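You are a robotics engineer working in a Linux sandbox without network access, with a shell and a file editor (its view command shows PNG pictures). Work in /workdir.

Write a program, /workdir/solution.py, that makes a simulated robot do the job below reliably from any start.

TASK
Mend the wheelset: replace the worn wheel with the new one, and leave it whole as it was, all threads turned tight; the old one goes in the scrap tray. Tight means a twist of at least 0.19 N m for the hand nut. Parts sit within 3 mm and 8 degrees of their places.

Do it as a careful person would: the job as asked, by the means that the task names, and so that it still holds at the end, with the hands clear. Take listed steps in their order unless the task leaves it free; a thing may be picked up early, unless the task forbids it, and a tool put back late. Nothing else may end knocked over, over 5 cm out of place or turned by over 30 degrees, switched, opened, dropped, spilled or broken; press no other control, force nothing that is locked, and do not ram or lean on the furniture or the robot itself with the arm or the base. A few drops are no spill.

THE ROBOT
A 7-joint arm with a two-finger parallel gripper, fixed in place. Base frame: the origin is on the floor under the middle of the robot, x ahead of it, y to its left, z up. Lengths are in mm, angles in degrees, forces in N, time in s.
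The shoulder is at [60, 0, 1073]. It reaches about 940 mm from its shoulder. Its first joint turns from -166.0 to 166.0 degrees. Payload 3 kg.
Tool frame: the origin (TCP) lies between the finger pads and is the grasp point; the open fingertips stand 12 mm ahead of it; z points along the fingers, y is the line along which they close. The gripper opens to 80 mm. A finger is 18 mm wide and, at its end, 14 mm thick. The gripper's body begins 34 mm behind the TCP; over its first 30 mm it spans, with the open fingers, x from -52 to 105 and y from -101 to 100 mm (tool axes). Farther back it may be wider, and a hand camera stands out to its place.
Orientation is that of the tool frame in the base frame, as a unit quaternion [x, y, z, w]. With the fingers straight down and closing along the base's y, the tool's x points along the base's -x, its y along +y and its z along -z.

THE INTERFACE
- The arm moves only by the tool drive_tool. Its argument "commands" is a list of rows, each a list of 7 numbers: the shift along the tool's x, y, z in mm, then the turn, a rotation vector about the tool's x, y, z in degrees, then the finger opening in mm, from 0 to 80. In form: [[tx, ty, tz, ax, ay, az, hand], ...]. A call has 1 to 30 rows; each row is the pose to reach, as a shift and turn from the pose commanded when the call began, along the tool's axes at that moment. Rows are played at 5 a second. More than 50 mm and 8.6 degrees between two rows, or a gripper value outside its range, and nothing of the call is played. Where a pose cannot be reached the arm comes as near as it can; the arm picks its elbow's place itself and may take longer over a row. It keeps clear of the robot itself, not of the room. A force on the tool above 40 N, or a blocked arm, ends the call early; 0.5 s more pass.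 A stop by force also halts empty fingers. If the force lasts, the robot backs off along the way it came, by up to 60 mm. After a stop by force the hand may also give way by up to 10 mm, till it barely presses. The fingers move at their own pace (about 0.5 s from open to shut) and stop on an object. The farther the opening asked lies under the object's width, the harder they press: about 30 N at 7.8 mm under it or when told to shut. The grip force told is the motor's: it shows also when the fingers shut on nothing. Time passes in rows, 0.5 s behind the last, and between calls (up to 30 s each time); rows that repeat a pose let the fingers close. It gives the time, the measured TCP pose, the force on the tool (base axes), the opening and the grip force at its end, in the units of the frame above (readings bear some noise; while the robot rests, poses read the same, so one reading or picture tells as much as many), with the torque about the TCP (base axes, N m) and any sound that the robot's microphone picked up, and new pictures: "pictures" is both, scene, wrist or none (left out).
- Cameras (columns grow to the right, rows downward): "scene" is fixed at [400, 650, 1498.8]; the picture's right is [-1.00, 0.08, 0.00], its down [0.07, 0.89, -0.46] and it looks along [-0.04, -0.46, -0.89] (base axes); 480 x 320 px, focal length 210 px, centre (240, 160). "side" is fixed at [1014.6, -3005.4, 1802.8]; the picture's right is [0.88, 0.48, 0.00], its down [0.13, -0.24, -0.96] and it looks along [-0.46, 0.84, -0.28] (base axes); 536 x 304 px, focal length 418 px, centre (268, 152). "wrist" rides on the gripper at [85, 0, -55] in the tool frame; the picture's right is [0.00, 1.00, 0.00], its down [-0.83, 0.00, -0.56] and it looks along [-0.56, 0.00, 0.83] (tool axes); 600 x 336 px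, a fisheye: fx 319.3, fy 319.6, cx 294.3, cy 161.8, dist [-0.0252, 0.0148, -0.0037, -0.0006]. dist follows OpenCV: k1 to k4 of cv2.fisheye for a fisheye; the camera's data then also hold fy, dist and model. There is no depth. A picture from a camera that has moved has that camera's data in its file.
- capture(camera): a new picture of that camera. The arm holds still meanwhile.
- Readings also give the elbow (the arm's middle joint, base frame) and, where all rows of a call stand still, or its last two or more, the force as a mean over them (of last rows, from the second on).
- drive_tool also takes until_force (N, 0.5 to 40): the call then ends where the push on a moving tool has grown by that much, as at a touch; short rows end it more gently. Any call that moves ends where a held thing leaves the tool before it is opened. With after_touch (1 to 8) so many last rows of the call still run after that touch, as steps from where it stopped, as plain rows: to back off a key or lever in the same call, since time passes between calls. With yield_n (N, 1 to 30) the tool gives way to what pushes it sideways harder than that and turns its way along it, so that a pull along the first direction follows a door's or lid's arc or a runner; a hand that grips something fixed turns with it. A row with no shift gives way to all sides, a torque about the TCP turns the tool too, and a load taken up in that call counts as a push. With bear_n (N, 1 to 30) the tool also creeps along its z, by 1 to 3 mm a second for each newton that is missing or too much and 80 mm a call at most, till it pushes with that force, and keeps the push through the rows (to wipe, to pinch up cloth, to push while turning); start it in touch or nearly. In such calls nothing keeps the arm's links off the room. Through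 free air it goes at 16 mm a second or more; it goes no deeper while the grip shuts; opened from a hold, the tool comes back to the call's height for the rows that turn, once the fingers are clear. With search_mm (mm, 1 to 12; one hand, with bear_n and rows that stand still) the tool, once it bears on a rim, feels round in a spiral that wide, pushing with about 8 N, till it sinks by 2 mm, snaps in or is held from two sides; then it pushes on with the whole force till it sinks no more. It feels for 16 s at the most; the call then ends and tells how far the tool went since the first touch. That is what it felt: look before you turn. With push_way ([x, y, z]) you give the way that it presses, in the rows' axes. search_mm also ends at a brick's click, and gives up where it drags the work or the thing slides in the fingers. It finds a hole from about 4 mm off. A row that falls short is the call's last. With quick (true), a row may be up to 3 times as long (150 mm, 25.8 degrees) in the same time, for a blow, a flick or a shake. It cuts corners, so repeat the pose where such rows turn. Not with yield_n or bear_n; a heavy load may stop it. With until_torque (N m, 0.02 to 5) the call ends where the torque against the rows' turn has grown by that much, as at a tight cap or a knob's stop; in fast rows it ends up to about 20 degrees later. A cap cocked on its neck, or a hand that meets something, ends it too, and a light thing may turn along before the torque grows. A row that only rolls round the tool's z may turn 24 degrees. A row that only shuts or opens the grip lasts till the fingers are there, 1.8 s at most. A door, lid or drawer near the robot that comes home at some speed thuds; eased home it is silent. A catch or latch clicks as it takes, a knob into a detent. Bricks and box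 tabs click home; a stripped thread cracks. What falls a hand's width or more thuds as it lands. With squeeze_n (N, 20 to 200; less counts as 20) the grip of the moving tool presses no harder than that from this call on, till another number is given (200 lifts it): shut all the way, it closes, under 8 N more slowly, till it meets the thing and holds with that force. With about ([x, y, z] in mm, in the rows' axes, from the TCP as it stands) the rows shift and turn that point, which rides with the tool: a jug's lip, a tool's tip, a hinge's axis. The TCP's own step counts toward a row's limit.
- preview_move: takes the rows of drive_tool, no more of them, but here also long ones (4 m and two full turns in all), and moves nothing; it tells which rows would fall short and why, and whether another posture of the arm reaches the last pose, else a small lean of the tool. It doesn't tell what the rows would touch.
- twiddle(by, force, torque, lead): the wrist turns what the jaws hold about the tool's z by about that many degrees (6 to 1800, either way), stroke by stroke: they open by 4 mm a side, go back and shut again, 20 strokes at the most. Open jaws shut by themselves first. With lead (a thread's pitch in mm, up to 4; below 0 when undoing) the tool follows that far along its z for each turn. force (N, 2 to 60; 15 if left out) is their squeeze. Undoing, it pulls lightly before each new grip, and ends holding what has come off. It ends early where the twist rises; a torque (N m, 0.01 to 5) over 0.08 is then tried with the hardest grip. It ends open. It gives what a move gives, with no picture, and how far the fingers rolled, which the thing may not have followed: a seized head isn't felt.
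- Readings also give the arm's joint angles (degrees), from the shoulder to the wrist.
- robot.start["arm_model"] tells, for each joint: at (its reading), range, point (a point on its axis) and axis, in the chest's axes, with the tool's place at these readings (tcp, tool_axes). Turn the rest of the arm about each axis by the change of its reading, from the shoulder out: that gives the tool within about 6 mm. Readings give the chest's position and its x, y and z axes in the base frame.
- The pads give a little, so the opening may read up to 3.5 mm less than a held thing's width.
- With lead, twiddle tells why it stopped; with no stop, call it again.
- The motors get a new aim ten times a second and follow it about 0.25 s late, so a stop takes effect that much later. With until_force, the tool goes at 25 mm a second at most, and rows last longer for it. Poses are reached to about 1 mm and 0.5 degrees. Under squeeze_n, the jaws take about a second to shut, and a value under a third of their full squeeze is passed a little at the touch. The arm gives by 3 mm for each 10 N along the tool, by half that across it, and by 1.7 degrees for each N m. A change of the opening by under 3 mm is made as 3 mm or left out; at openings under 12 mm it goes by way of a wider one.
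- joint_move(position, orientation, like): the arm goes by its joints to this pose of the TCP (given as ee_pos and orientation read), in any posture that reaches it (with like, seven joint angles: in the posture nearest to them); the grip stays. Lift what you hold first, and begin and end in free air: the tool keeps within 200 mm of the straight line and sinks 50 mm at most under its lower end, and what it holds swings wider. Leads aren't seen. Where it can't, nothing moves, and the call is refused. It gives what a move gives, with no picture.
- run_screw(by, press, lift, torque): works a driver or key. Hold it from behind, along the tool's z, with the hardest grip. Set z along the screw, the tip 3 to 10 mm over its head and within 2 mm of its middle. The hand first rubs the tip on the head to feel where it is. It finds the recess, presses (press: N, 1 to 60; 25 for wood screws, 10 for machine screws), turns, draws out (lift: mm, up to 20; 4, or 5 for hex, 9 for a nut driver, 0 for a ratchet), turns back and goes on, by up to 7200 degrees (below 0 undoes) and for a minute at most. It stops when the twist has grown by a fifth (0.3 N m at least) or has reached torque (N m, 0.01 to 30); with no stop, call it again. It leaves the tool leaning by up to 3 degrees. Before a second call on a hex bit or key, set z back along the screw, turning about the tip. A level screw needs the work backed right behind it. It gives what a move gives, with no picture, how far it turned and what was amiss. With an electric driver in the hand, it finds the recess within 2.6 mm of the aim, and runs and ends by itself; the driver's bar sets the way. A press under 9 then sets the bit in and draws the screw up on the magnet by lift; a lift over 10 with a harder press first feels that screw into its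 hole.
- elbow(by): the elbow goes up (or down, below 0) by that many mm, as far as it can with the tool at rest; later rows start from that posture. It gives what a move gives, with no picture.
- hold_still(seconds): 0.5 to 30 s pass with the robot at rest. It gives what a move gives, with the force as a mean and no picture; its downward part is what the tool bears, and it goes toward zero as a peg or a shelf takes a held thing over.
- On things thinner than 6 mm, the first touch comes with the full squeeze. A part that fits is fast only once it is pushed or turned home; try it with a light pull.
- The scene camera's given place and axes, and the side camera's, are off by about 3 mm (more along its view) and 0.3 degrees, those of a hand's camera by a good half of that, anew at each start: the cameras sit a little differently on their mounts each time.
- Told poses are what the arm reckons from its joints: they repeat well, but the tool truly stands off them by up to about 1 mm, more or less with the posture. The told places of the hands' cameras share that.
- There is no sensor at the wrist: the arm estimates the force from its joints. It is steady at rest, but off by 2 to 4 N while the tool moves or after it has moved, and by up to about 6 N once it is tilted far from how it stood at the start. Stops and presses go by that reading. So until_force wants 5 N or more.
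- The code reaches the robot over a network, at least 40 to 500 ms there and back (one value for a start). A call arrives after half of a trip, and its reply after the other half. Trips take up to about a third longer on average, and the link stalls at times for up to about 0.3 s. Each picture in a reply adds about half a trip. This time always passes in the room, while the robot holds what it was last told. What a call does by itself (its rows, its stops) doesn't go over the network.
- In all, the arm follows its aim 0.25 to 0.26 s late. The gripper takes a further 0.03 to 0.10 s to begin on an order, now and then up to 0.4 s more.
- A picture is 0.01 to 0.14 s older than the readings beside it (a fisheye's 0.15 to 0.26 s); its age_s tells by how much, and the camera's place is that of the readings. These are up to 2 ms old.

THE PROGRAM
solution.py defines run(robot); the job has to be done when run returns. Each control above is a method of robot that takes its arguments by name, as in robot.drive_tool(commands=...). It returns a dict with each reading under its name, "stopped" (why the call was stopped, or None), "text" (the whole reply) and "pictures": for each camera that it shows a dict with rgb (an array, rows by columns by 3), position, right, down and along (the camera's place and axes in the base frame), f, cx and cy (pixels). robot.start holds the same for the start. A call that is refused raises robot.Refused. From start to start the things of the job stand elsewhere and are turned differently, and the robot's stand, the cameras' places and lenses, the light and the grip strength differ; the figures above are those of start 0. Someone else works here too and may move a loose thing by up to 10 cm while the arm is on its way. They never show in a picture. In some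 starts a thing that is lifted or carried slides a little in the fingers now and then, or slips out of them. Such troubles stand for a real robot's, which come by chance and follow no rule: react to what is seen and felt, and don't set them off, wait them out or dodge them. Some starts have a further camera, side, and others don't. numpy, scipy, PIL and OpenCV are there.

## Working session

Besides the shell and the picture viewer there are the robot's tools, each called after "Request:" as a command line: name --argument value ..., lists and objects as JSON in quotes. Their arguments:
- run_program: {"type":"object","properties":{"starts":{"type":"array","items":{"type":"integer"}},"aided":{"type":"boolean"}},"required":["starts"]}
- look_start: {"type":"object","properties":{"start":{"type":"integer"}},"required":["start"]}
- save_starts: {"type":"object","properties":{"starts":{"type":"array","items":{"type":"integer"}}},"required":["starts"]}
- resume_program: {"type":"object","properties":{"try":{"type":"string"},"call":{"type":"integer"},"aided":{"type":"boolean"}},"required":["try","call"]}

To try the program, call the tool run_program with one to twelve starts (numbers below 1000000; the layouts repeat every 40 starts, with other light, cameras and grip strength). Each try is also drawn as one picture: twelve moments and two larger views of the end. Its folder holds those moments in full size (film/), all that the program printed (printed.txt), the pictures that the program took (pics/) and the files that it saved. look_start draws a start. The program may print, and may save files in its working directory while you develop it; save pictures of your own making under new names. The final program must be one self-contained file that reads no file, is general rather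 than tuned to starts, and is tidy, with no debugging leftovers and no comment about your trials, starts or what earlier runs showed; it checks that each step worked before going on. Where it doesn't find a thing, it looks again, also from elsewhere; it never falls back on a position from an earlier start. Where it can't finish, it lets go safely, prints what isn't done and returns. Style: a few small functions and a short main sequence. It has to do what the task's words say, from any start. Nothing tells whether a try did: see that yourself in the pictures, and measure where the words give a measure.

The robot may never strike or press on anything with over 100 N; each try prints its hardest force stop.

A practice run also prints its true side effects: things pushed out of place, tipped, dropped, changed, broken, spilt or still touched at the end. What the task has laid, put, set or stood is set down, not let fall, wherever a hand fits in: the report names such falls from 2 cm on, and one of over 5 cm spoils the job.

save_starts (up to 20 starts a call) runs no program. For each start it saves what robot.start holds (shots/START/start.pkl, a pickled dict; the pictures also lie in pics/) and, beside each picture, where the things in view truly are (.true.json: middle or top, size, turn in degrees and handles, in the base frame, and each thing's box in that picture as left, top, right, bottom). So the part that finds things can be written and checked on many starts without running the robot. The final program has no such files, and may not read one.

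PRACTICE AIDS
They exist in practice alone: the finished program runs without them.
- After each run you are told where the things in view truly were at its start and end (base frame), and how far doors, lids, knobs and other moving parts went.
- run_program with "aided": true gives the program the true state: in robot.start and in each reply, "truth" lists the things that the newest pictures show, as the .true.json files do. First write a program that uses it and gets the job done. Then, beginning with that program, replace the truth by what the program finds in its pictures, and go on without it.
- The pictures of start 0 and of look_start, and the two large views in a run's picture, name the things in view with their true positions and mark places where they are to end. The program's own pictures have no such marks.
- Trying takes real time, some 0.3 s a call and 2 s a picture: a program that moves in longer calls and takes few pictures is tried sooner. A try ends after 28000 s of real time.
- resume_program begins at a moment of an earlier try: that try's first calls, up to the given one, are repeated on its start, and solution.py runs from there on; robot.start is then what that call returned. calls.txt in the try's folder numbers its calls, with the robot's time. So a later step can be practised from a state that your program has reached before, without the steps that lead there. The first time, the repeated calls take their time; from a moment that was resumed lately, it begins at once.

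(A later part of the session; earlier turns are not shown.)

Request:
run_program --starts '[15,22,36,33,37,35,20,6,18,9,23,38]' --aided true

```text
start 15: the program ran to its end; ended at 669 s after 401 calls; force stops 0; side effects: ws worn was dropped, not set down; picture: runs/013_start15/film.png
truly, at the start (base frame, mm): roughing wheel middle [221.0, 589.0, 784.0], turned -45.0 degrees; polishing wheel middle [221.0, 589.0, 812.0], turned -45.0 degrees; new wheel middle [258.0, 722.0, 754.0], turned 42.0 degrees; clamp flange middle [221.0, 589.0, 859.0], turned -45.0 degrees; hand nut middle [221.0, 589.0, 878.0], turned -45.0 degrees; worn wheel middle [221.0, 589.0, 840.0], turned -45.0 degrees; scrap tray top [364.0, 510.0, 744.0], turned 135.0 degrees
truly, at the end (base frame, mm): roughing wheel middle [221.0, 589.0, 784.0], turned -45.0 degrees; polishing wheel middle [221.0, 589.0, 812.0], turned -45.0 degrees; new wheel middle [222.0, 589.0, 840.0], turned -44.0 degrees; clamp flange middle [221.0, 589.0, 859.0], turned -48.0 degrees; hand nut middle [221.0, 589.0, 878.0], turned 131.0 degrees; worn wheel middle [367.0, 512.0, 758.0], turned -144.0 degrees; scrap tray top [364.0, 510.0, 744.0], turned 135.0 degrees; scrap tray middle [364.0, 510.0, 750.0], turned -45.0 degrees; cloth carton middle [28.0, 775.0, 749.0], turned 45.0 degrees; leaflet middle [469.0, 797.0, 873.0], turned -45.0 degrees; spray carton middle [-58.0, 692.0, 751.0], turned 45.0 degrees; lens stop middle [503.0, 404.0, 762.0], turned -45.0 degrees; battery middle [479.0, 323.0, 768.0], turned -45.0 degrees; teal mailer right inner wall middle [-78.0, 793.0, 741.0], turned to 0.0 degrees (shut 90.0, open 0.0); lens table middle [588.0, 482.0, 749.0],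 turned 45.0 degrees; teal mailer right wall top middle [-103.0, 817.0, 741.0], turned to 0.0 degrees (shut 90.0, open 0.0)
truly, parts that move: teal mailer right inner wall turns from 90 (shut) to 0 (open) degrees: 0 at the start, 0 to 0 on the way, 0 at the end; teal mailer right wall top turns from 90 (shut) to 0 (open) degrees: 0 at the start, 0 to 0 on the way, 0 at the end; teal mailer right outer wall turns from 90 (shut) to 0 (open) degrees: -0 at the start, -0 to -0 on the way, -0 at the end; teal mailer right front ear turns from 90 (shut) to 0 (open) degrees: -0 at the start, -0 to -0 on the way, -0 at the end; teal mailer right back ear turns from 90 (shut) to 0 (open) degrees: 0 at the start, 0 to 0 on the way, 0 at the end; teal mailer right lid wing turns from 90 (shut) to 0 (open) degrees: 0 at the start, 0 to 0 on the way, 0 at the end
 202.8 trying again: the clamp flange slipped out of the fingers
 280.5 trying again: the worn wheel slipped out of the fingers
 333.6 trying again: the worn wheel slipped out of the fingers
 666.5 the wheel set is mended

start 22: the program ran to its end; ended at 555 s after 338 calls; force stops 0; side effects: none; picture: runs/013_start22/film.png
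truly, at the start (base frame, mm): roughing wheel middle [433.0, 518.0, 784.0], turned -45.0 degrees; polishing wheel middle [433.0, 518.0, 812.0], turned -45.0 degrees; new wheel middle [506.0, 601.0, 754.0], turned 85.0 degrees; clamp flange middle [433.0, 518.0, 859.0], turned -45.0 degrees; hand nut middle [433.0, 518.0, 878.0], turned -45.0 degrees; worn wheel middle [433.0, 518.0, 840.0], turned -45.0 degrees; scrap tray top [576.0, 439.0, 744.0], turned 135.0 degrees
truly, at the end (base frame, mm): roughing wheel middle [433.0, 518.0, 784.0], turned -45.0 degrees; polishing wheel middle [433.0, 518.0, 812.0], turned -45.0 degrees; new wheel middle [434.0, 519.0, 840.0], turned -43.0 degrees; clamp flange middle [433.0, 518.0, 859.0], turned -54.0 degrees; hand nut middle [433.0, 518.0, 878.0], turned -48.0 degrees; worn wheel middle [578.0, 440.0, 758.0], turned 31.0 degrees; scrap tray top [576.0, 439.0, 744.0], turned 135.0 degrees; scrap tray middle [576.0, 439.0, 750.0], turned -45.0 degrees; leaflet middle [669.0, 718.0, 873.0], turned -42.0 degrees; spray carton middle [154.0, 621.0, 751.0], turned 45.0 degrees; battery middle [666.0, 277.0, 768.0], turned -45.0 degrees; lens stop middle [716.0, 334.0, 762.0], turned -45.0 degrees; battery middle [691.0, 252.0, 768.0], turned -45.0 degrees; teal mailer right inner wall middle [134.0, 722.0, 741.0], turned to 0.0 degrees (shut 90.0, open 0.0); lens table middle [800.0, 412.0, 749.0], turned 45.0 degrees
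truly, parts that move: teal mailer right inner wall turns from 90 (shut) to 0 (open) degrees: 0 at the start, 0 to 0 on the way, 0 at the end; teal mailer right wall top turns from 90 (shut) to 0 (open) degrees: 0 at the start, 0 to 0 on the way, 0 at the end; teal mailer right outer wall turns from 90 (shut) to 0 (open) degrees: -0 at the start, -0 to -0 on the way, -0 at the end; teal mailer right front ear turns from 90 (shut) to 0 (open) degrees: -0 at the start, -0 to -0 on the way, -0 at the end; teal mailer right back ear turns from 90 (shut) to 0 (open) degrees: 0 at the start, 0 to 0 on the way, 0 at the end; teal mailer right lid wing turns from 90 (shut) to 0 (open) degrees: 0 at the start, 0 to 0 on the way, 0 at the end; teal mailer back wall turns from 90 (shut) to 0 (open) degrees: -0 at the start, -0 to -0 on the way, -0 at the end; teal mailer lid turns from 90 (shut) to 0 (open) degrees: -0 at the start, -0 to -0 on the way, -0 at the end
 552.0 the wheel set is mended

start 36: the program ran to its end; ended at 757 s after 404 calls; force stops 0; side effects: none; picture: runs/013_start36/film.png
truly, at the start (base frame, mm): roughing wheel middle [240.0, 573.0, 784.0], turned 0.0 degrees; polishing wheel middle [240.0, 573.0, 812.0], turned 0.0 degrees; new wheel middle [230.0, 684.0, 754.0], turned -30.0 degrees; clamp flange middle [240.0, 573.0, 859.0], turned 0.0 degrees; hand nut middle [240.0, 573.0, 878.0], turned 0.0 degrees; worn wheel middle [240.0, 573.0, 840.0], turned 0.0 degrees; scrap tray top [397.0, 618.0, 744.0], turned 180.0 degrees; spray carton middle [-30.0, 448.0, 751.0], turned 90.0 degrees; teal mailer right inner wall middle [-116.0, 505.0, 741.0], turned to 0.0 degrees (shut 90.0, open 0.0); teal mailer right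 wall top middle [-150.0, 505.0, 741.0], turned to 0.0 degrees (shut 90.0, open 0.0); teal mailer right outer wall middle [-185.0, 505.0, 741.0], turned to -0.0 degrees (shut 90.0, open 0.0); cloth carton middle [-28.0, 568.0, 749.0], turned 90.0 degrees; teal mailer right front ear middle [-195.0, 418.0, 741.0], turned to -0.0 degrees (shut 90.0, open 0.0); teal mailer right back ear middle [-195.0, 592.0, 741.0], turned to 0.0 degrees (shut 90.0, open 0.0); teal mailer front wall middle [-320.0, 417.0, 741.0], turned to 0.0 degrees (shut 90.0, open 0.0); teal mailer middle [-320.0, 505.0, 741.0], turned 0.0 degrees
truly, at the end (base frame, mm): roughing wheel middle [240.0, 573.0, 784.0], turned 0.0 degrees; polishing wheel middle [240.0, 573.0, 812.0], turned 0.0 degrees; new wheel middle [241.0, 573.0, 840.0], turned 1.0 degrees; clamp flange middle [240.0, 573.0, 859.0], turned 0.0 degrees; hand nut middle [240.0, 573.0, 878.0], turned 1.0 degrees; worn wheel middle [398.0, 616.0, 758.0], turned -17.0 degrees; scrap tray top [397.0, 618.0, 744.0], turned 180.0 degrees; scrap tray middle [397.0, 618.0, 750.0], turned 0.0 degrees; cloth carton middle [-28.0, 568.0, 749.0], turned 90.0 degrees; leaflet middle [204.0, 902.0, 873.0], turned 0.0 degrees; spray carton middle [-30.0, 448.0, 751.0], turned 90.0 degrees; battery middle [575.0, 567.0, 768.0], turned 0.0 degrees; lens stop middle [570.0, 642.0, 762.0], turned 0.0 degrees; battery middle [610.0, 567.0, 768.0], turned 0.0 degrees; teal mailer right inner wall middle [-116.0, 505.0, 741.0], turned to 0.0 degrees (shut 90.0, open 0.0); lens table middle [575.0, 757.0, 749.0], turned 90.0 degrees
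truly, parts that move: teal mailer right inner wall turns from 90 (shut) to 0 (open) degrees: 0 at the start, 0 to 0 on the way, 0 at the end; teal mailer right wall top turns from 90 (shut) to 0 (open) degrees: 0 at the start, 0 to 0 on the way, 0 at the end; teal mailer right outer wall turns from 90 (shut) to 0 (open) degrees: -0 at the start, -0 to -0 on the way, -0 at the end; teal mailer right front ear turns from 90 (shut) to 0 (open) degrees: -0 at the start, -0 to -0 on the way, -0 at the end; teal mailer right back ear turns from 90 (shut) to 0 (open) degrees: 0 at the start, 0 to 0 on the way, 0 at the end; teal mailer front wall turns from 90 (shut) to 0 (open) degrees: 0 at the start, 0 to 0 on the way, 0 at the end; teal mailer right lid wing turns from 90 (shut) to 0 (open) degrees: 0 at the start, 0 to 0 on the way, 0 at the end
 371.7 trying again: the new wheel needs another grip
 461.0 trying again: the new wheel is not seated
 753.1 the wheel set is mended

start 33: the program ran to its end; ended at 405 s after 271 calls; force stops 0; side effects: none; picture: runs/013_start33/film.png
truly, at the start (base frame, mm): roughing wheel middle [723.0, 260.0, 784.0], turned -90.0 degrees; polishing wheel middle [723.0, 260.0, 812.0], turned -90.0 degrees; new wheel middle [822.0, 399.0, 754.0], turned -166.0 degrees; clamp flange middle [723.0, 260.0, 859.0], turned -90.0 degrees; hand nut middle [723.0, 260.0, 878.0], turned -90.0 degrees; worn wheel middle [723.0, 260.0, 840.0], turned -90.0 degrees; scrap tray top [768.0, 103.0, 744.0], turned 90.0 degrees; battery middle [717.0, -75.0, 768.0], turned -90.0 degrees; battery middle [717.0, -110.0, 768.0], turned -90.0 degrees; target lamp middle [717.0, -145.0, 756.0], turned -90.0 degrees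; scrap tray middle [768.0, 103.0, 750.0], turned -90.0 degrees; lens stop middle [792.0, -70.0, 762.0], turned -90.0 degrees; parts stand middle [717.0, -153.0, 748.0], turned -90.0 degrees; marker pin middle [717.0, -177.0, 757.0], turned -90.0 degrees; marker pin middle [717.0, -207.0, 757.0], turned -90.0 degrees
truly, at the end (base frame, mm): roughing wheel middle [723.0, 260.0, 784.0], turned -90.0 degrees; polishing wheel middle [723.0, 260.0, 812.0], turned -90.0 degrees; new wheel middle [822.0, 399.0, 754.0], turned -166.0 degrees; clamp flange middle [700.0, 428.0, 746.0], turned -149.0 degrees; hand nut middle [614.0, 375.0, 752.0], turned 61.0 degrees; worn wheel middle [766.0, 102.0, 758.0], turned -21.0 degrees; scrap tray top [768.0, 103.0, 744.0], turned 90.0 degrees; cloth carton middle [718.0, 528.0, 749.0], turned 0.0 degrees; spray carton middle [598.0, 530.0, 751.0], turned 0.0 degrees; leaflet middle [1056.0, 292.0, 873.0], turned -96.0 degrees; scrap tray middle [768.0, 103.0, 750.0], turned -90.0 degrees; teal mailer right inner wall middle [655.0, 616.0, 741.0], turned to 0.0 degrees (shut 90.0, open 0.0); teal mailer right wall top middle [655.0, 650.0, 741.0], turned to 0.0 degrees (shut 90.0, open 0.0); teal mailer right back ear middle [742.0, 695.0, 741.0], turned to 0.0 degrees (shut 90.0, open 0.0); teal mailer right outer wall middle [655.0, 685.0, 741.0], turned to -0.0 degrees (shut 90.0, open 0.0); teal mailer right lid wing middle [830.0, 705.0, 741.0], turned to 0.0 degrees (shut 90.0, open 0.0)
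truly, parts that move: teal mailer right inner wall turns from 90 (shut) to 0 (open) degrees: 0 at the start, 0 to 0 on the way, 0 at the end; teal mailer right wall top turns from 90 (shut) to 0 (open) degrees: 0 at the start, 0 to 0 on the way, 0 at the end; teal mailer right outer wall turns from 90 (shut) to 0 (open) degrees: -0 at the start, -0 to -0 on the way, -0 at the end; teal mailer right front ear turns from 90 (shut) to 0 (open) degrees: -0 at the start, -0 to -0 on the way, -0 at the end; teal mailer right back ear turns from 90 (shut) to 0 (open) degrees: 0 at the start, 0 to 0 on the way, 0 at the end; teal mailer right lid wing turns from 90 (shut) to 0 (open) degrees: 0 at the start, 0 to 0 on the way, 0 at the end; teal mailer back wall turns from 90 (shut) to 0 (open) degrees: -0 at the start, -0 to -0 on the way, -0 at the end; teal mailer lid turns from 90 (shut) to 0 (open) degrees: -0 at the start, -0 to -0 on the way, -0 at the end
 339.2 trying again: the hand did not get down to its place
 349.2 trying again: the hand did not get down to its place
 359.2 trying again: the hand did not get down to its place
 369.2 trying again: the hand did not get down to its place
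 379.3 trying again: the hand did not get down to its place
 389.3 trying again: the hand did not get down to its place
 401.5 trying again: the hand did not get down to its place
 403.1 stopped: gave up on the new wheel; not done: fit the new wheel, fit the flange, screw the hand nut tight

start 37: the program ran to its end; ended at 380 s after 254 calls; force stops 0; side effects: none; picture: runs/013_start37/film.png
truly, at the start (base frame, mm): roughing wheel middle [575.0, 518.0, 784.0], turned -45.0 degrees; polishing wheel middle [575.0, 518.0, 812.0], turned -45.0 degrees; new wheel middle [561.0, 683.0, 754.0], turned 6.0 degrees; clamp flange middle [575.0, 518.0, 859.0], turned -45.0 degrees; hand nut middle [575.0, 518.0, 878.0], turned -45.0 degrees; worn wheel middle [575.0, 518.0, 840.0], turned -45.0 degrees; scrap tray top [718.0, 439.0, 744.0], turned 135.0 degrees
truly, at the end (base frame, mm): roughing wheel middle [575.0, 518.0, 784.0], turned -45.0 degrees; polishing wheel middle [575.0, 518.0, 812.0], turned -45.0 degrees; new wheel middle [561.0, 683.0, 754.0], turned 6.0 degrees; clamp flange middle [612.0, 363.0, 746.0], turned -20.0 degrees; hand nut middle [425.0, 573.0, 752.0], turned 105.0 degrees; worn wheel middle [718.0, 437.0, 758.0], turned 45.0 degrees; scrap tray top [718.0, 439.0, 744.0], turned 135.0 degrees; cloth carton middle [382.0, 704.0, 749.0], turned 45.0 degrees; spray carton middle [296.0, 621.0, 751.0], turned 45.0 degrees; leaflet middle [796.0, 742.0, 873.0], turned -46.0 degrees; teal mailer right inner wall middle [275.0, 722.0, 741.0], turned to 0.0 degrees (shut 90.0, open 0.0); scrap tray middle [718.0, 439.0, 750.0], turned -45.0 degrees; teal mailer right wall top middle [251.0, 746.0, 741.0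], turned to 0.0 degrees (shut 90.0, open 0.0); teal mailer right back ear middle [280.0, 839.0, 741.0], turned to 0.0 degrees (shut 90.0, open 0.0); teal mailer right outer wall middle [226.0, 771.0, 741.0], turned to -0.0 degrees (shut 90.0, open 0.0); teal mailer right lid wing middle [336.0, 908.0, 741.0], turned to 0.0 degrees (shut 90.0, open 0.0)
truly, parts that move: teal mailer right inner wall turns from 90 (shut) to 0 (open) degrees: 0 at the start, 0 to 0 on the way, 0 at the end; teal mailer right wall top turns from 90 (shut) to 0 (open) degrees: 0 at the start, 0 to 0 on the way, 0 at the end; teal mailer right outer wall turns from 90 (shut) to 0 (open) degrees: -0 at the start, -0 to -0 on the way, -0 at the end; teal mailer right back ear turns from 90 (shut) to 0 (open) degrees: 0 at the start, 0 to 0 on the way, 0 at the end; teal mailer right front ear turns from 90 (shut) to 0 (open) degrees: -0 at the start, -0 to -0 on the way, -0 at the end; teal mailer right lid wing turns from 90 (shut) to 0 (open) degrees: 0 at the start, 0 to 0 on the way, 0 at the end; teal mailer back wall turns from 90 (shut) to 0 (open) degrees: -0 at the start, -0 to -0 on the way, -0 at the end; teal mailer front wall turns from 90 (shut) to 0 (open) degrees: 0 at the start, 0 to 0 on the way, 0 at the end
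 303.1 trying again: the hand did not get down to its place
 315.4 trying again: the hand did not get down to its place
 327.6 trying again: the hand did not get down to its place
 339.7 trying again: the hand did not get down to its place
 351.8 trying again: the hand did not get down to its place
 364.5 trying again: the hand did not get down to its place
 376.4 trying again: the hand did not get down to its place
 378.2 stopped: gave up on the new wheel; not done: fit the new wheel, fit the flange, screw the hand nut tight

start 35: the program ran to its end; ended at 368 s after 255 calls; force stops 0; side effects: none; picture: runs/013_start35/film.png
truly, at the start (base frame, mm): roughing wheel middle [695.0, -257.0, 784.0], turned -135.0 degrees; polishing wheel middle [695.0, -257.0, 812.0], turned -135.0 degrees; new wheel middle [879.0, -198.0, 754.0], turned -141.0 degrees; clamp flange middle [695.0, -257.0, 859.0], turned -135.0 degrees; hand nut middle [695.0, -257.0, 878.0], turned -135.0 degrees; worn wheel middle [695.0, -257.0, 840.0], turned -135.0 degrees; scrap tray top [616.0, -400.0, 744.0], turned 45.0 degrees
truly, at the end (base frame, mm): roughing wheel middle [695.0, -257.0, 784.0], turned -135.0 degrees; polishing wheel middle [695.0, -257.0, 812.0], turned -135.0 degrees; new wheel middle [879.0, -198.0, 754.0], turned -141.0 degrees; clamp flange middle [790.0, -107.0, 746.0], turned -97.0 degrees; hand nut middle [690.0, -97.0, 752.0], turned 4.0 degrees; worn wheel middle [616.0, -399.0, 758.0], turned -73.0 degrees; scrap tray top [616.0, -400.0, 744.0], turned 45.0 degrees; cloth carton middle [881.0, -64.0, 749.0], turned -45.0 degrees; spray carton middle [798.0, 23.0, 751.0], turned -45.0 degrees; leaflet middle [937.0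, -441.0, 873.0], turned -131.0 degrees; teal mailer right inner wall middle [899.0, 43.0, 741.0], turned to 0.0 degrees (shut 90.0, open 0.0); teal mailer right wall top middle [923.0, 67.0, 741.0], turned to 0.0 degrees (shut 90.0, open 0.0); scrap tray middle [616.0, -400.0, 750.0], turned -135.0 degrees; teal mailer right outer wall middle [948.0, 92.0, 741.0], turned to -0.0 degrees (shut 90.0, open 0.0); teal mailer right lid wing middle [1085.0, -18.0, 741.0], turned to 0.0 degrees (shut 90.0, open 0.0); teal mailer right front ear middle [893.0, 160.0, 741.0], turned to -0.0 degrees (shut 90.0, open 0.0)
truly, parts that move: teal mailer right inner wall turns from 90 (shut) to 0 (open) degrees: 0 at the start, 0 to 0 on the way, 0 at the end; teal mailer right wall top turns from 90 (shut) to 0 (open) degrees: 0 at the start, 0 to 0 on the way, 0 at the end; teal mailer right outer wall turns from 90 (shut) to 0 (open) degrees: -0 at the start, -0 to -0 on the way, -0 at the end; teal mailer right front ear turns from 90 (shut) to 0 (open) degrees: -0 at the start, -0 to -0 on the way, -0 at the end; teal mailer right back ear turns from 90 (shut) to 0 (open) degrees: 0 at the start, 0 to 0 on the way, 0 at the end; teal mailer right lid wing turns from 90 (shut) to 0 (open) degrees: 0 at the start, 0 to 0 on the way, 0 at the end
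 292.6 trying again: the hand did not get down to its place
 304.3 trying again: the hand did not get down to its place
 315.6 trying again: the hand did not get down to its place
 326.6 trying again: the hand did not get down to its place
 338.6 trying again: the hand did not get down to its place
 350.4 trying again: the hand did not get down to its place
 363.6 trying again: the hand did not get down to its place
 366.1 stopped: gave up on the new wheel; not done: fit the new wheel, fit the flange, screw the hand nut tight

start 20: the program ran to its end; ended at 425 s after 256 calls; force stops 0; side effects: none; picture: runs/013_start20/film.png
truly, at the start (base frame, mm): roughing wheel middle [373.0, 660.0, 784.0], turned -90.0 degrees; polishing wheel middle [373.0, 660.0, 812.0], turned -90.0 degrees; new wheel middle [319.0, 799.0, 754.0], turned -62.0 degrees; clamp flange middle [373.0, 660.0, 859.0], turned -90.0 degrees; hand nut middle [373.0, 660.0, 878.0], turned -90.0 degrees; worn wheel middle [373.0, 660.0, 840.0], turned -90.0 degrees; scrap tray top [418.0, 503.0, 744.0], turned 90.0 degrees; marker pin middle [367.0, 163.0, 757.0], turned -90.0 degrees; marker pin middle [367.0, 193.0, 757.0], turned -90.0 degrees; battery cover middle [437.0, 180.0, 751.0], turned -90.0 degrees; marker pin middle [367.0, 223.0, 757.0], turned -90.0 degrees; meter base middle [514.0, 40.0, 823.0], turned -90.0 degrees; target lamp middle [367.0, 255.0, 756.0], turned -90.0 degrees; power drum middle [517.0, 175.0, 750.0], turned -90.0 degrees; parts stand middle [367.0, 247.0, 748.0], turned -90.0 degrees; battery middle [367.0, 290.0, 768.0], turned -90.0 degrees
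truly, at the end (base frame, mm): roughing wheel middle [373.0, 660.0, 784.0], turned -90.0 degrees; polishing wheel middle [373.0, 660.0, 812.0], turned -90.0 degrees; new wheel middle [319.0, 799.0, 754.0], turned -62.0 degrees; clamp flange middle [506.0, 627.0, 746.0], turned -9.0 degrees; hand nut middle [221.0, 663.0, 752.0], turned 56.0 degrees; worn wheel middle [418.0, 503.0, 758.0], turned -85.0 degrees; scrap tray top [418.0, 503.0, 744.0], turned 90.0 degrees; spray carton middle [248.0, 930.0, 751.0], turned 0.0 degrees; cloth carton middle [368.0, 928.0, 749.0], turned 0.0 degrees; teal mailer right inner wall middle [305.0, 1016.0, 741.0], turned to 0.0 degrees (shut 90.0, open 0.0); scrap tray middle [418.0, 503.0, 750.0], turned -90.0 degrees; leaflet middle [645.0, 744.0, 873.0], turned -78.0 degrees; teal mailer right wall top middle [305.0, 1050.0, 741.0], turned to 0.0 degrees (shut 90.0, open 0.0); teal mailer right outer wall middle [305.0, 1085.0, 741.0], turned to -0.0 degrees (shut 90.0, open 0.0); teal mailer right back ear middle [391.0, 1095.0, 741.0], turned to 0.0 degrees (shut 90.0, open 0.0); teal mailer right front ear middle [218.0, 1095.0, 741.0], turned to -0.0 degrees (shut 90.0, open 0.0)
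truly, parts that move: teal mailer right inner wall turns from 90 (shut) to 0 (open) degrees: 0 at the start, 0 to 0 on the way, 0 at the end; teal mailer right wall top turns from 90 (shut) to 0 (open) degrees: 0 at the start, 0 to 0 on the way, 0 at the end; teal mailer right outer wall turns from 90 (shut) to 0 (open) degrees: -0 at the start, -0 to -0 on the way, -0 at the end; teal mailer right back ear turns from 90 (shut) to 0 (open) degrees: 0 at the start, 0 to 0 on the way, 0 at the end; teal mailer right front ear turns from 90 (shut) to 0 (open) degrees: -0 at the start, -0 to -0 on the way, -0 at the end
 333.5 trying again: the hand did not get down to its place
 348.3 trying again: the hand did not get down to its place
 362.9 trying again: the hand did not get down to its place
 377.2 trying again: the hand did not get down to its place
 391.9 trying again: the hand did not get down to its place
 406.0 trying again: the hand did not get down to its place
 420.2 trying again: the hand did not get down to its place
 423.2 stopped: gave up on the new wheel; not done: fit the new wheel, fit the flange, screw the hand nut tight

start 6: the program ran to its end; ended at 785 s after 426 calls; force stops 0; side effects: none; picture: runs/013_start6/film.png
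truly, at the start (base frame, mm): roughing wheel middle [623.0, 310.0, 784.0], turned -90.0 degrees; polishing wheel middle [623.0, 310.0, 812.0], turned -90.0 degrees; new wheel middle [741.0, 452.0, 754.0], turned -1.0 degrees; clamp flange middle [623.0, 310.0, 859.0], turned -90.0 degrees; hand nut middle [623.0, 310.0, 878.0], turned -90.0 degrees; worn wheel middle [623.0, 310.0, 840.0], turned -90.0 degrees; scrap tray top [668.0, 153.0, 744.0], turned 90.0 degrees; battery middle [617.0, -25.0, 768.0], turned -90.0 degrees; battery middle [617.0, -60.0, 768.0], turned -90.0 degrees; target lamp middle [617.0, -95.0, 756.0], turned -90.0 degrees; marker pin middle [617.0, -127.0, 757.0], turned -90.0 degrees; parts stand middle [617.0, -103.0, 748.0], turned -90.0 degrees
truly, at the end (base frame, mm): roughing wheel middle [623.0, 310.0, 784.0], turned -90.0 degrees; polishing wheel middle [623.0, 310.0, 812.0], turned -90.0 degrees; new wheel middle [624.0, 310.0, 840.0], turned -90.0 degrees; clamp flange middle [623.0, 310.0, 859.0], turned -14.0 degrees; hand nut middle [623.0, 310.0, 878.0], turned -179.0 degrees; worn wheel middle [674.0, 153.0, 758.0], turned -29.0 degrees; scrap tray top [668.0, 153.0, 744.0], turned 90.0 degrees; scrap tray middle [668.0, 153.0, 750.0], turned -90.0 degrees; leaflet middle [927.0, 290.0, 873.0], turned -91.0 degrees; cloth carton middle [618.0, 578.0, 749.0], turned 0.0 degrees; spray carton middle [498.0, 580.0, 751.0], turned 0.0 degrees; battery middle [617.0, -25.0, 768.0], turned -90.0 degrees; lens stop middle [692.0, -20.0, 762.0], turned -90.0 degrees; battery middle [617.0, -60.0, 768.0], turned -90.0 degrees; teal mailer right inner wall middle [555.0, 666.0, 741.0], turned to 0.0 degrees (shut 90.0, open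 0.0); lens table middle [807.0, -25.0, 749.0], turned 0.0 degrees
truly, parts that move: teal mailer right inner wall turns from 90 (shut) to 0 (open) degrees: 0 at the start, 0 to 0 on the way, 0 at the end; teal mailer right wall top turns from 90 (shut) to 0 (open) degrees: 0 at the start, 0 to 0 on the way, 0 at the end; teal mailer right outer wall turns from 90 (shut) to 0 (open) degrees: -0 at the start, -0 to -0 on the way, -0 at the end; teal mailer right front ear turns from 90 (shut) to 0 (open) degrees: -0 at the start, -0 to -0 on the way, -0 at the end; teal mailer right back ear turns from 90 (shut) to 0 (open) degrees: 0 at the start, 0 to 0 on the way, 0 at the end; teal mailer right lid wing turns from 90 (shut) to 0 (open) degrees: 0 at the start, 0 to 0 on the way, 0 at the end; teal mailer front wall turns from 90 (shut) to 0 (open) degrees: 0 at the start, 0 to 0 on the way, 0 at the end; teal mailer lid turns from 90 (shut) to 0 (open) degrees: -0 at the start, -0 to -0 on the way, -0 at the end
 372.9 trying again: the new wheel needs another grip
 459.8 trying again: the new wheel is not seated
 781.3 the wheel set is mended

start 18: the program ran to its end; ended at 540 s after 330 calls; force stops 0; side effects: none; picture: runs/013_start18/film.png
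truly, at the start (base frame, mm): roughing wheel middle [723.0, 310.0, 784.0], turned -90.0 degrees; polishing wheel middle [723.0, 310.0, 812.0], turned -90.0 degrees; new wheel middle [737.0, 455.0, 754.0], turned -2.0 degrees; clamp flange middle [723.0, 310.0, 859.0], turned -90.0 degrees; hand nut middle [723.0, 310.0, 878.0], turned -90.0 degrees; worn wheel middle [723.0, 310.0, 840.0], turned -90.0 degrees; scrap tray top [768.0, 153.0, 744.0], turned 90.0 degrees
truly, at the end (base frame, mm): roughing wheel middle [723.0, 310.0, 784.0], turned -90.0 degrees; polishing wheel middle [723.0, 310.0, 812.0], turned -90.0 degrees; new wheel middle [724.0, 310.0, 840.0], turned -88.0 degrees; clamp flange middle [723.0, 311.0, 859.0], turned -96.0 degrees; hand nut middle [723.0, 310.0, 878.0], turned -78.0 degrees; worn wheel middle [771.0, 155.0, 758.0], turned -25.0 degrees; scrap tray top [768.0, 153.0, 744.0], turned 90.0 degrees; scrap tray middle [768.0, 153.0, 750.0], turned -90.0 degrees; cloth carton middle [718.0, 578.0, 749.0], turned 0.0 degrees; leaflet middle [1034.0, 354.0, 873.0], turned -86.0 degrees; spray carton middle [598.0, 580.0, 751.0], turned 0.0 degrees; battery middle [717.0, -25.0, 768.0], turned -90.0 degrees; lens stop middle [792.0, -20.0, 762.0], turned -90.0 degrees; battery middle [717.0, -60.0, 768.0], turned -90.0 degrees; teal mailer right inner wall middle [655.0, 666.0, 741.0], turned to 0.0 degrees (shut 90.0, open 0.0); lens table middle [907.0, -25.0, 749.0], turned 0.0 degrees
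truly, parts that move: teal mailer right inner wall turns from 90 (shut) to 0 (open) degrees: 0 at the start, 0 to 0 on the way, 0 at the end; teal mailer right wall top turns from 90 (shut) to 0 (open) degrees: 0 at the start, 0 to 0 on the way, 0 at the end; teal mailer right outer wall turns from 90 (shut) to 0 (open) degrees: -0 at the start, -0 to -0 on the way, -0 at the end; teal mailer right front ear turns from 90 (shut) to 0 (open) degrees: -0 at the start, -0 to -0 on the way, -0 at the end; teal mailer right back ear turns from 90 (shut) to 0 (open) degrees: 0 at the start, 0 to 0 on the way, 0 at the end; teal mailer right lid wing turns from 90 (shut) to 0 (open) degrees: 0 at the start, 0 to 0 on the way, 0 at the end; teal mailer front wall turns from 90 (shut) to 0 (open) degrees: 0 at the start, 0 to 0 on the way, 0 at the end; teal mailer back wall turns from 90 (shut) to 0 (open) degrees: -0 at the start, -0 to -0 on the way, -0 at the end
 537.4 the wheel set is mended

start 9: the program ran to its end; ended at 529 s after 333 calls; force stops 0; side effects: none; picture: runs/013_start9/film.png
truly, at the start (base frame, mm): roughing wheel middle [440.0, 573.0, 784.0], turned 0.0 degrees; polishing wheel middle [440.0, 573.0, 812.0], turned 0.0 degrees; new wheel middle [285.0, 633.0, 754.0], turned -27.0 degrees; clamp flange middle [440.0, 573.0, 859.0], turned 0.0 degrees; hand nut middle [440.0, 573.0, 878.0], turned 0.0 degrees; worn wheel middle [440.0, 573.0, 840.0], turned 0.0 degrees; scrap tray top [597.0, 618.0, 744.0], turned -180.0 degrees
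truly, at the end (base frame, mm): roughing wheel middle [440.0, 573.0, 784.0], turned 0.0 degrees; polishing wheel middle [440.0, 573.0, 812.0], turned 0.0 degrees; new wheel middle [440.0, 573.0, 840.0], turned 3.0 degrees; clamp flange middle [440.0, 574.0, 859.0], turned 12.0 degrees; hand nut middle [440.0, 573.0, 878.0], turned -1.0 degrees; worn wheel middle [594.0, 612.0, 758.0], turned 108.0 degrees; scrap tray top [597.0, 618.0, 744.0], turned -180.0 degrees; scrap tray middle [597.0, 618.0, 750.0], turned 0.0 degrees; leaflet middle [414.0, 859.0, 873.0], turned 2.0 degrees; cloth carton middle [172.0, 568.0, 749.0], turned 90.0 degrees; spray carton middle [170.0, 448.0, 751.0], turned 90.0 degrees; lens stop middle [770.0, 642.0, 762.0], turned 0.0 degrees; teal mailer right inner wall middle [84.0, 505.0, 741.0], turned to 0.0 degrees (shut 90.0, open 0.0); lens table middle [775.0, 757.0, 749.0], turned 90.0 degrees
truly, parts that move: teal mailer right inner wall turns from 90 (shut) to 0 (open) degrees: 0 at the start, 0 to 0 on the way, 0 at the end; teal mailer right wall top turns from 90 (shut) to 0 (open) degrees: 0 at the start, 0 to 0 on the way, 0 at the end; teal mailer right back ear turns from 90 (shut) to 0 (open) degrees: 0 at the start, 0 to 0 on the way, 0 at the end; teal mailer right lid wing turns from 90 (shut) to 0 (open) degrees: 0 at the start, 0 to 0 on the way, 0 at the end; teal mailer right outer wall turns from 90 (shut) to 0 (open) degrees: -0 at the start, -0 to -0 on the way, -0 at the end
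 526.4 the wheel set is mended

start 23: the program ran to its end; ended at 522 s after 329 calls; force stops 0; side effects: none; picture: runs/013_start23/film.png
truly, at the start (base frame, mm): roughing wheel middle [190.0, 723.0, 784.0], turned 0.0 degrees; polishing wheel middle [190.0, 723.0, 812.0], turned 0.0 degrees; new wheel middle [47.0, 656.0, 754.0], turned -85.0 degrees; clamp flange middle [190.0, 723.0, 859.0], turned 0.0 degrees; hand nut middle [190.0, 723.0, 878.0], turned 0.0 degrees; worn wheel middle [190.0, 723.0, 840.0], turned 0.0 degrees; scrap tray top [347.0, 768.0, 744.0], turned 180.0 degrees
truly, at the end (base frame, mm): roughing wheel middle [190.0, 723.0, 784.0], turned 0.0 degrees; polishing wheel middle [190.0, 723.0, 812.0], turned 0.0 degrees; new wheel middle [191.0, 723.0, 840.0], turned 1.0 degrees; clamp flange middle [191.0, 723.0, 859.0], turned 79.0 degrees; hand nut middle [190.0, 723.0, 878.0], turned 6.0 degrees; worn wheel middle [348.0, 764.0, 758.0], turned 106.0 degrees; scrap tray top [347.0, 768.0, 744.0], turned 180.0 degrees; leaflet middle [185.0, 955.0, 873.0], turned -3.0 degrees; scrap tray middle [347.0, 768.0, 750.0], turned 0.0 degrees; spray carton middle [-80.0, 598.0, 751.0], turned 90.0 degrees; battery middle [525.0, 717.0, 768.0], turned 0.0 degrees; lens stop middle [520.0, 792.0, 762.0], turned 0.0 degrees; battery middle [560.0, 717.0, 768.0], turned 0.0 degrees; teal mailer right inner wall middle [-166.0, 655.0, 741.0], turned to 0.0 degrees (shut 90.0, open 0.0); lens table middle [525.0, 907.0, 749.0], turned 90.0 degrees; teal mailer right wall top middle [-200.0, 655.0, 741.0], turned to 0.0 degrees (shut 90.0, open 0.0)
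truly, parts that move: teal mailer right inner wall turns from 90 (shut) to 0 (open) degrees: 0 at the start, 0 to 0 on the way, 0 at the end; teal mailer right wall top turns from 90 (shut) to 0 (open) degrees: 0 at the start, 0 to 0 on the way, 0 at the end; teal mailer right back ear turns from 90 (shut) to 0 (open) degrees: 0 at the start, 0 to 0 on the way, 0 at the end; teal mailer right outer wall turns from 90 (shut) to 0 (open) degrees: -0 at the start, -0 to -0 on the way, -0 at the end; teal mailer right lid wing turns from 90 (shut) to 0 (open) degrees: 0 at the start, 0 to 0 on the way, 0 at the end; teal mailer right front ear turns from 90 (shut) to 0 (open) degrees: -0 at the start, -0 to -0 on the way, -0 at the end
 519.4 the wheel set is mended

start 38: the program ran to its end; ended at 829 s after 488 calls; force stops 0; side effects: none; picture: runs/013_start38/film.png
truly, at the start (base frame, mm): roughing wheel middle [623.0, 310.0, 784.0], turned -90.0 degrees; polishing wheel middle [623.0, 310.0, 812.0], turned -90.0 degrees; new wheel middle [735.0, 456.0, 754.0], turned -110.0 degrees; clamp flange middle [623.0, 310.0, 859.0], turned -90.0 degrees; hand nut middle [623.0, 310.0, 878.0], turned -90.0 degrees; worn wheel middle [623.0, 310.0, 840.0], turned -90.0 degrees; scrap tray top [668.0, 153.0, 744.0], turned 90.0 degrees; battery middle [617.0, -60.0, 768.0], turned -90.0 degrees; battery middle [617.0, -25.0, 768.0], turned -90.0 degrees; target lamp middle [617.0, -95.0, 756.0], turned -90.0 degrees
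truly, at the end (base frame, mm): roughing wheel middle [623.0, 310.0, 784.0], turned -90.0 degrees; polishing wheel middle [623.0, 310.0, 812.0], turned -90.0 degrees; new wheel middle [623.0, 310.0, 840.0], turned -90.0 degrees; clamp flange middle [623.0, 310.0, 859.0], turned 170.0 degrees; hand nut middle [490.0, 353.0, 752.0], turned -102.0 degrees; worn wheel middle [674.0, 152.0, 758.0], turned -32.0 degrees; scrap tray top [668.0, 153.0, 744.0], turned 90.0 degrees; scrap tray middle [668.0, 153.0, 750.0], turned -90.0 degrees; battery middle [617.0, -25.0, 768.0], turned -90.0 degrees; lens stop middle [692.0, -20.0, 762.0], turned -90.0 degrees; battery middle [617.0, -60.0, 768.0], turned -90.0 degrees; target lamp middle [617.0, -95.0, 756.0], turned -90.0 degrees; lens table middle [807.0, -25.0, 749.0], turned 0.0 degrees; axis wheel middle [697.0, -95.0, 746.0], turned -90.0 degrees; parts stand middle [617.0, -103.0, 748.0], turned -90.0 degrees; marker pin middle [617.0, -127.0, 757.0], turned -90.0 degrees
truly, parts that move: teal mailer right inner wall turns from 90 (shut) to 0 (open) degrees: 0 at the start, 0 to 0 on the way, 0 at the end; teal mailer right wall top turns from 90 (shut) to 0 (open) degrees: 0 at the start, 0 to 0 on the way, 0 at the end; teal mailer right outer wall turns from 90 (shut) to 0 (open) degrees: -0 at the start, -0 to -0 on the way, -0 at the end; teal mailer right front ear turns from 90 (shut) to 0 (open) degrees: -0 at the start, -0 to -0 on the way, -0 at the end; teal mailer right back ear turns from 90 (shut) to 0 (open) degrees: 0 at the start, 0 to 0 on the way, 0 at the end; teal mailer right lid wing turns from 90 (shut) to 0 (open) degrees: 0 at the start, 0 to 0 on the way, 0 at the end; teal mailer lid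 turns from 90 (shut) to 0 (open) degrees: -0 at the start, -0 to -0 on the way, -0 at the end; teal mailer tuck flap turns from 90 (shut) to 0 (open) degrees: -0 at the start, -0 to -0 on the way, -0 at the end
 273.4 trying again: the fingers did not get around the worn wheel
 296.4 trying again: the fingers did not get around the worn wheel
 542.4 trying again: the hand nut slipped out of the fingers
 588.8 trying again: the hand nut was not found
 636.0 trying again: the hand nut was not found
 683.7 trying again: the hand nut was not found
 730.5 trying again: the hand nut was not found
 777.3 trying again: the hand nut was not found
 824.4 trying again: the hand nut was not found
 827.0 stopped: gave up on the hand nut; not done: screw the hand nut tight
```

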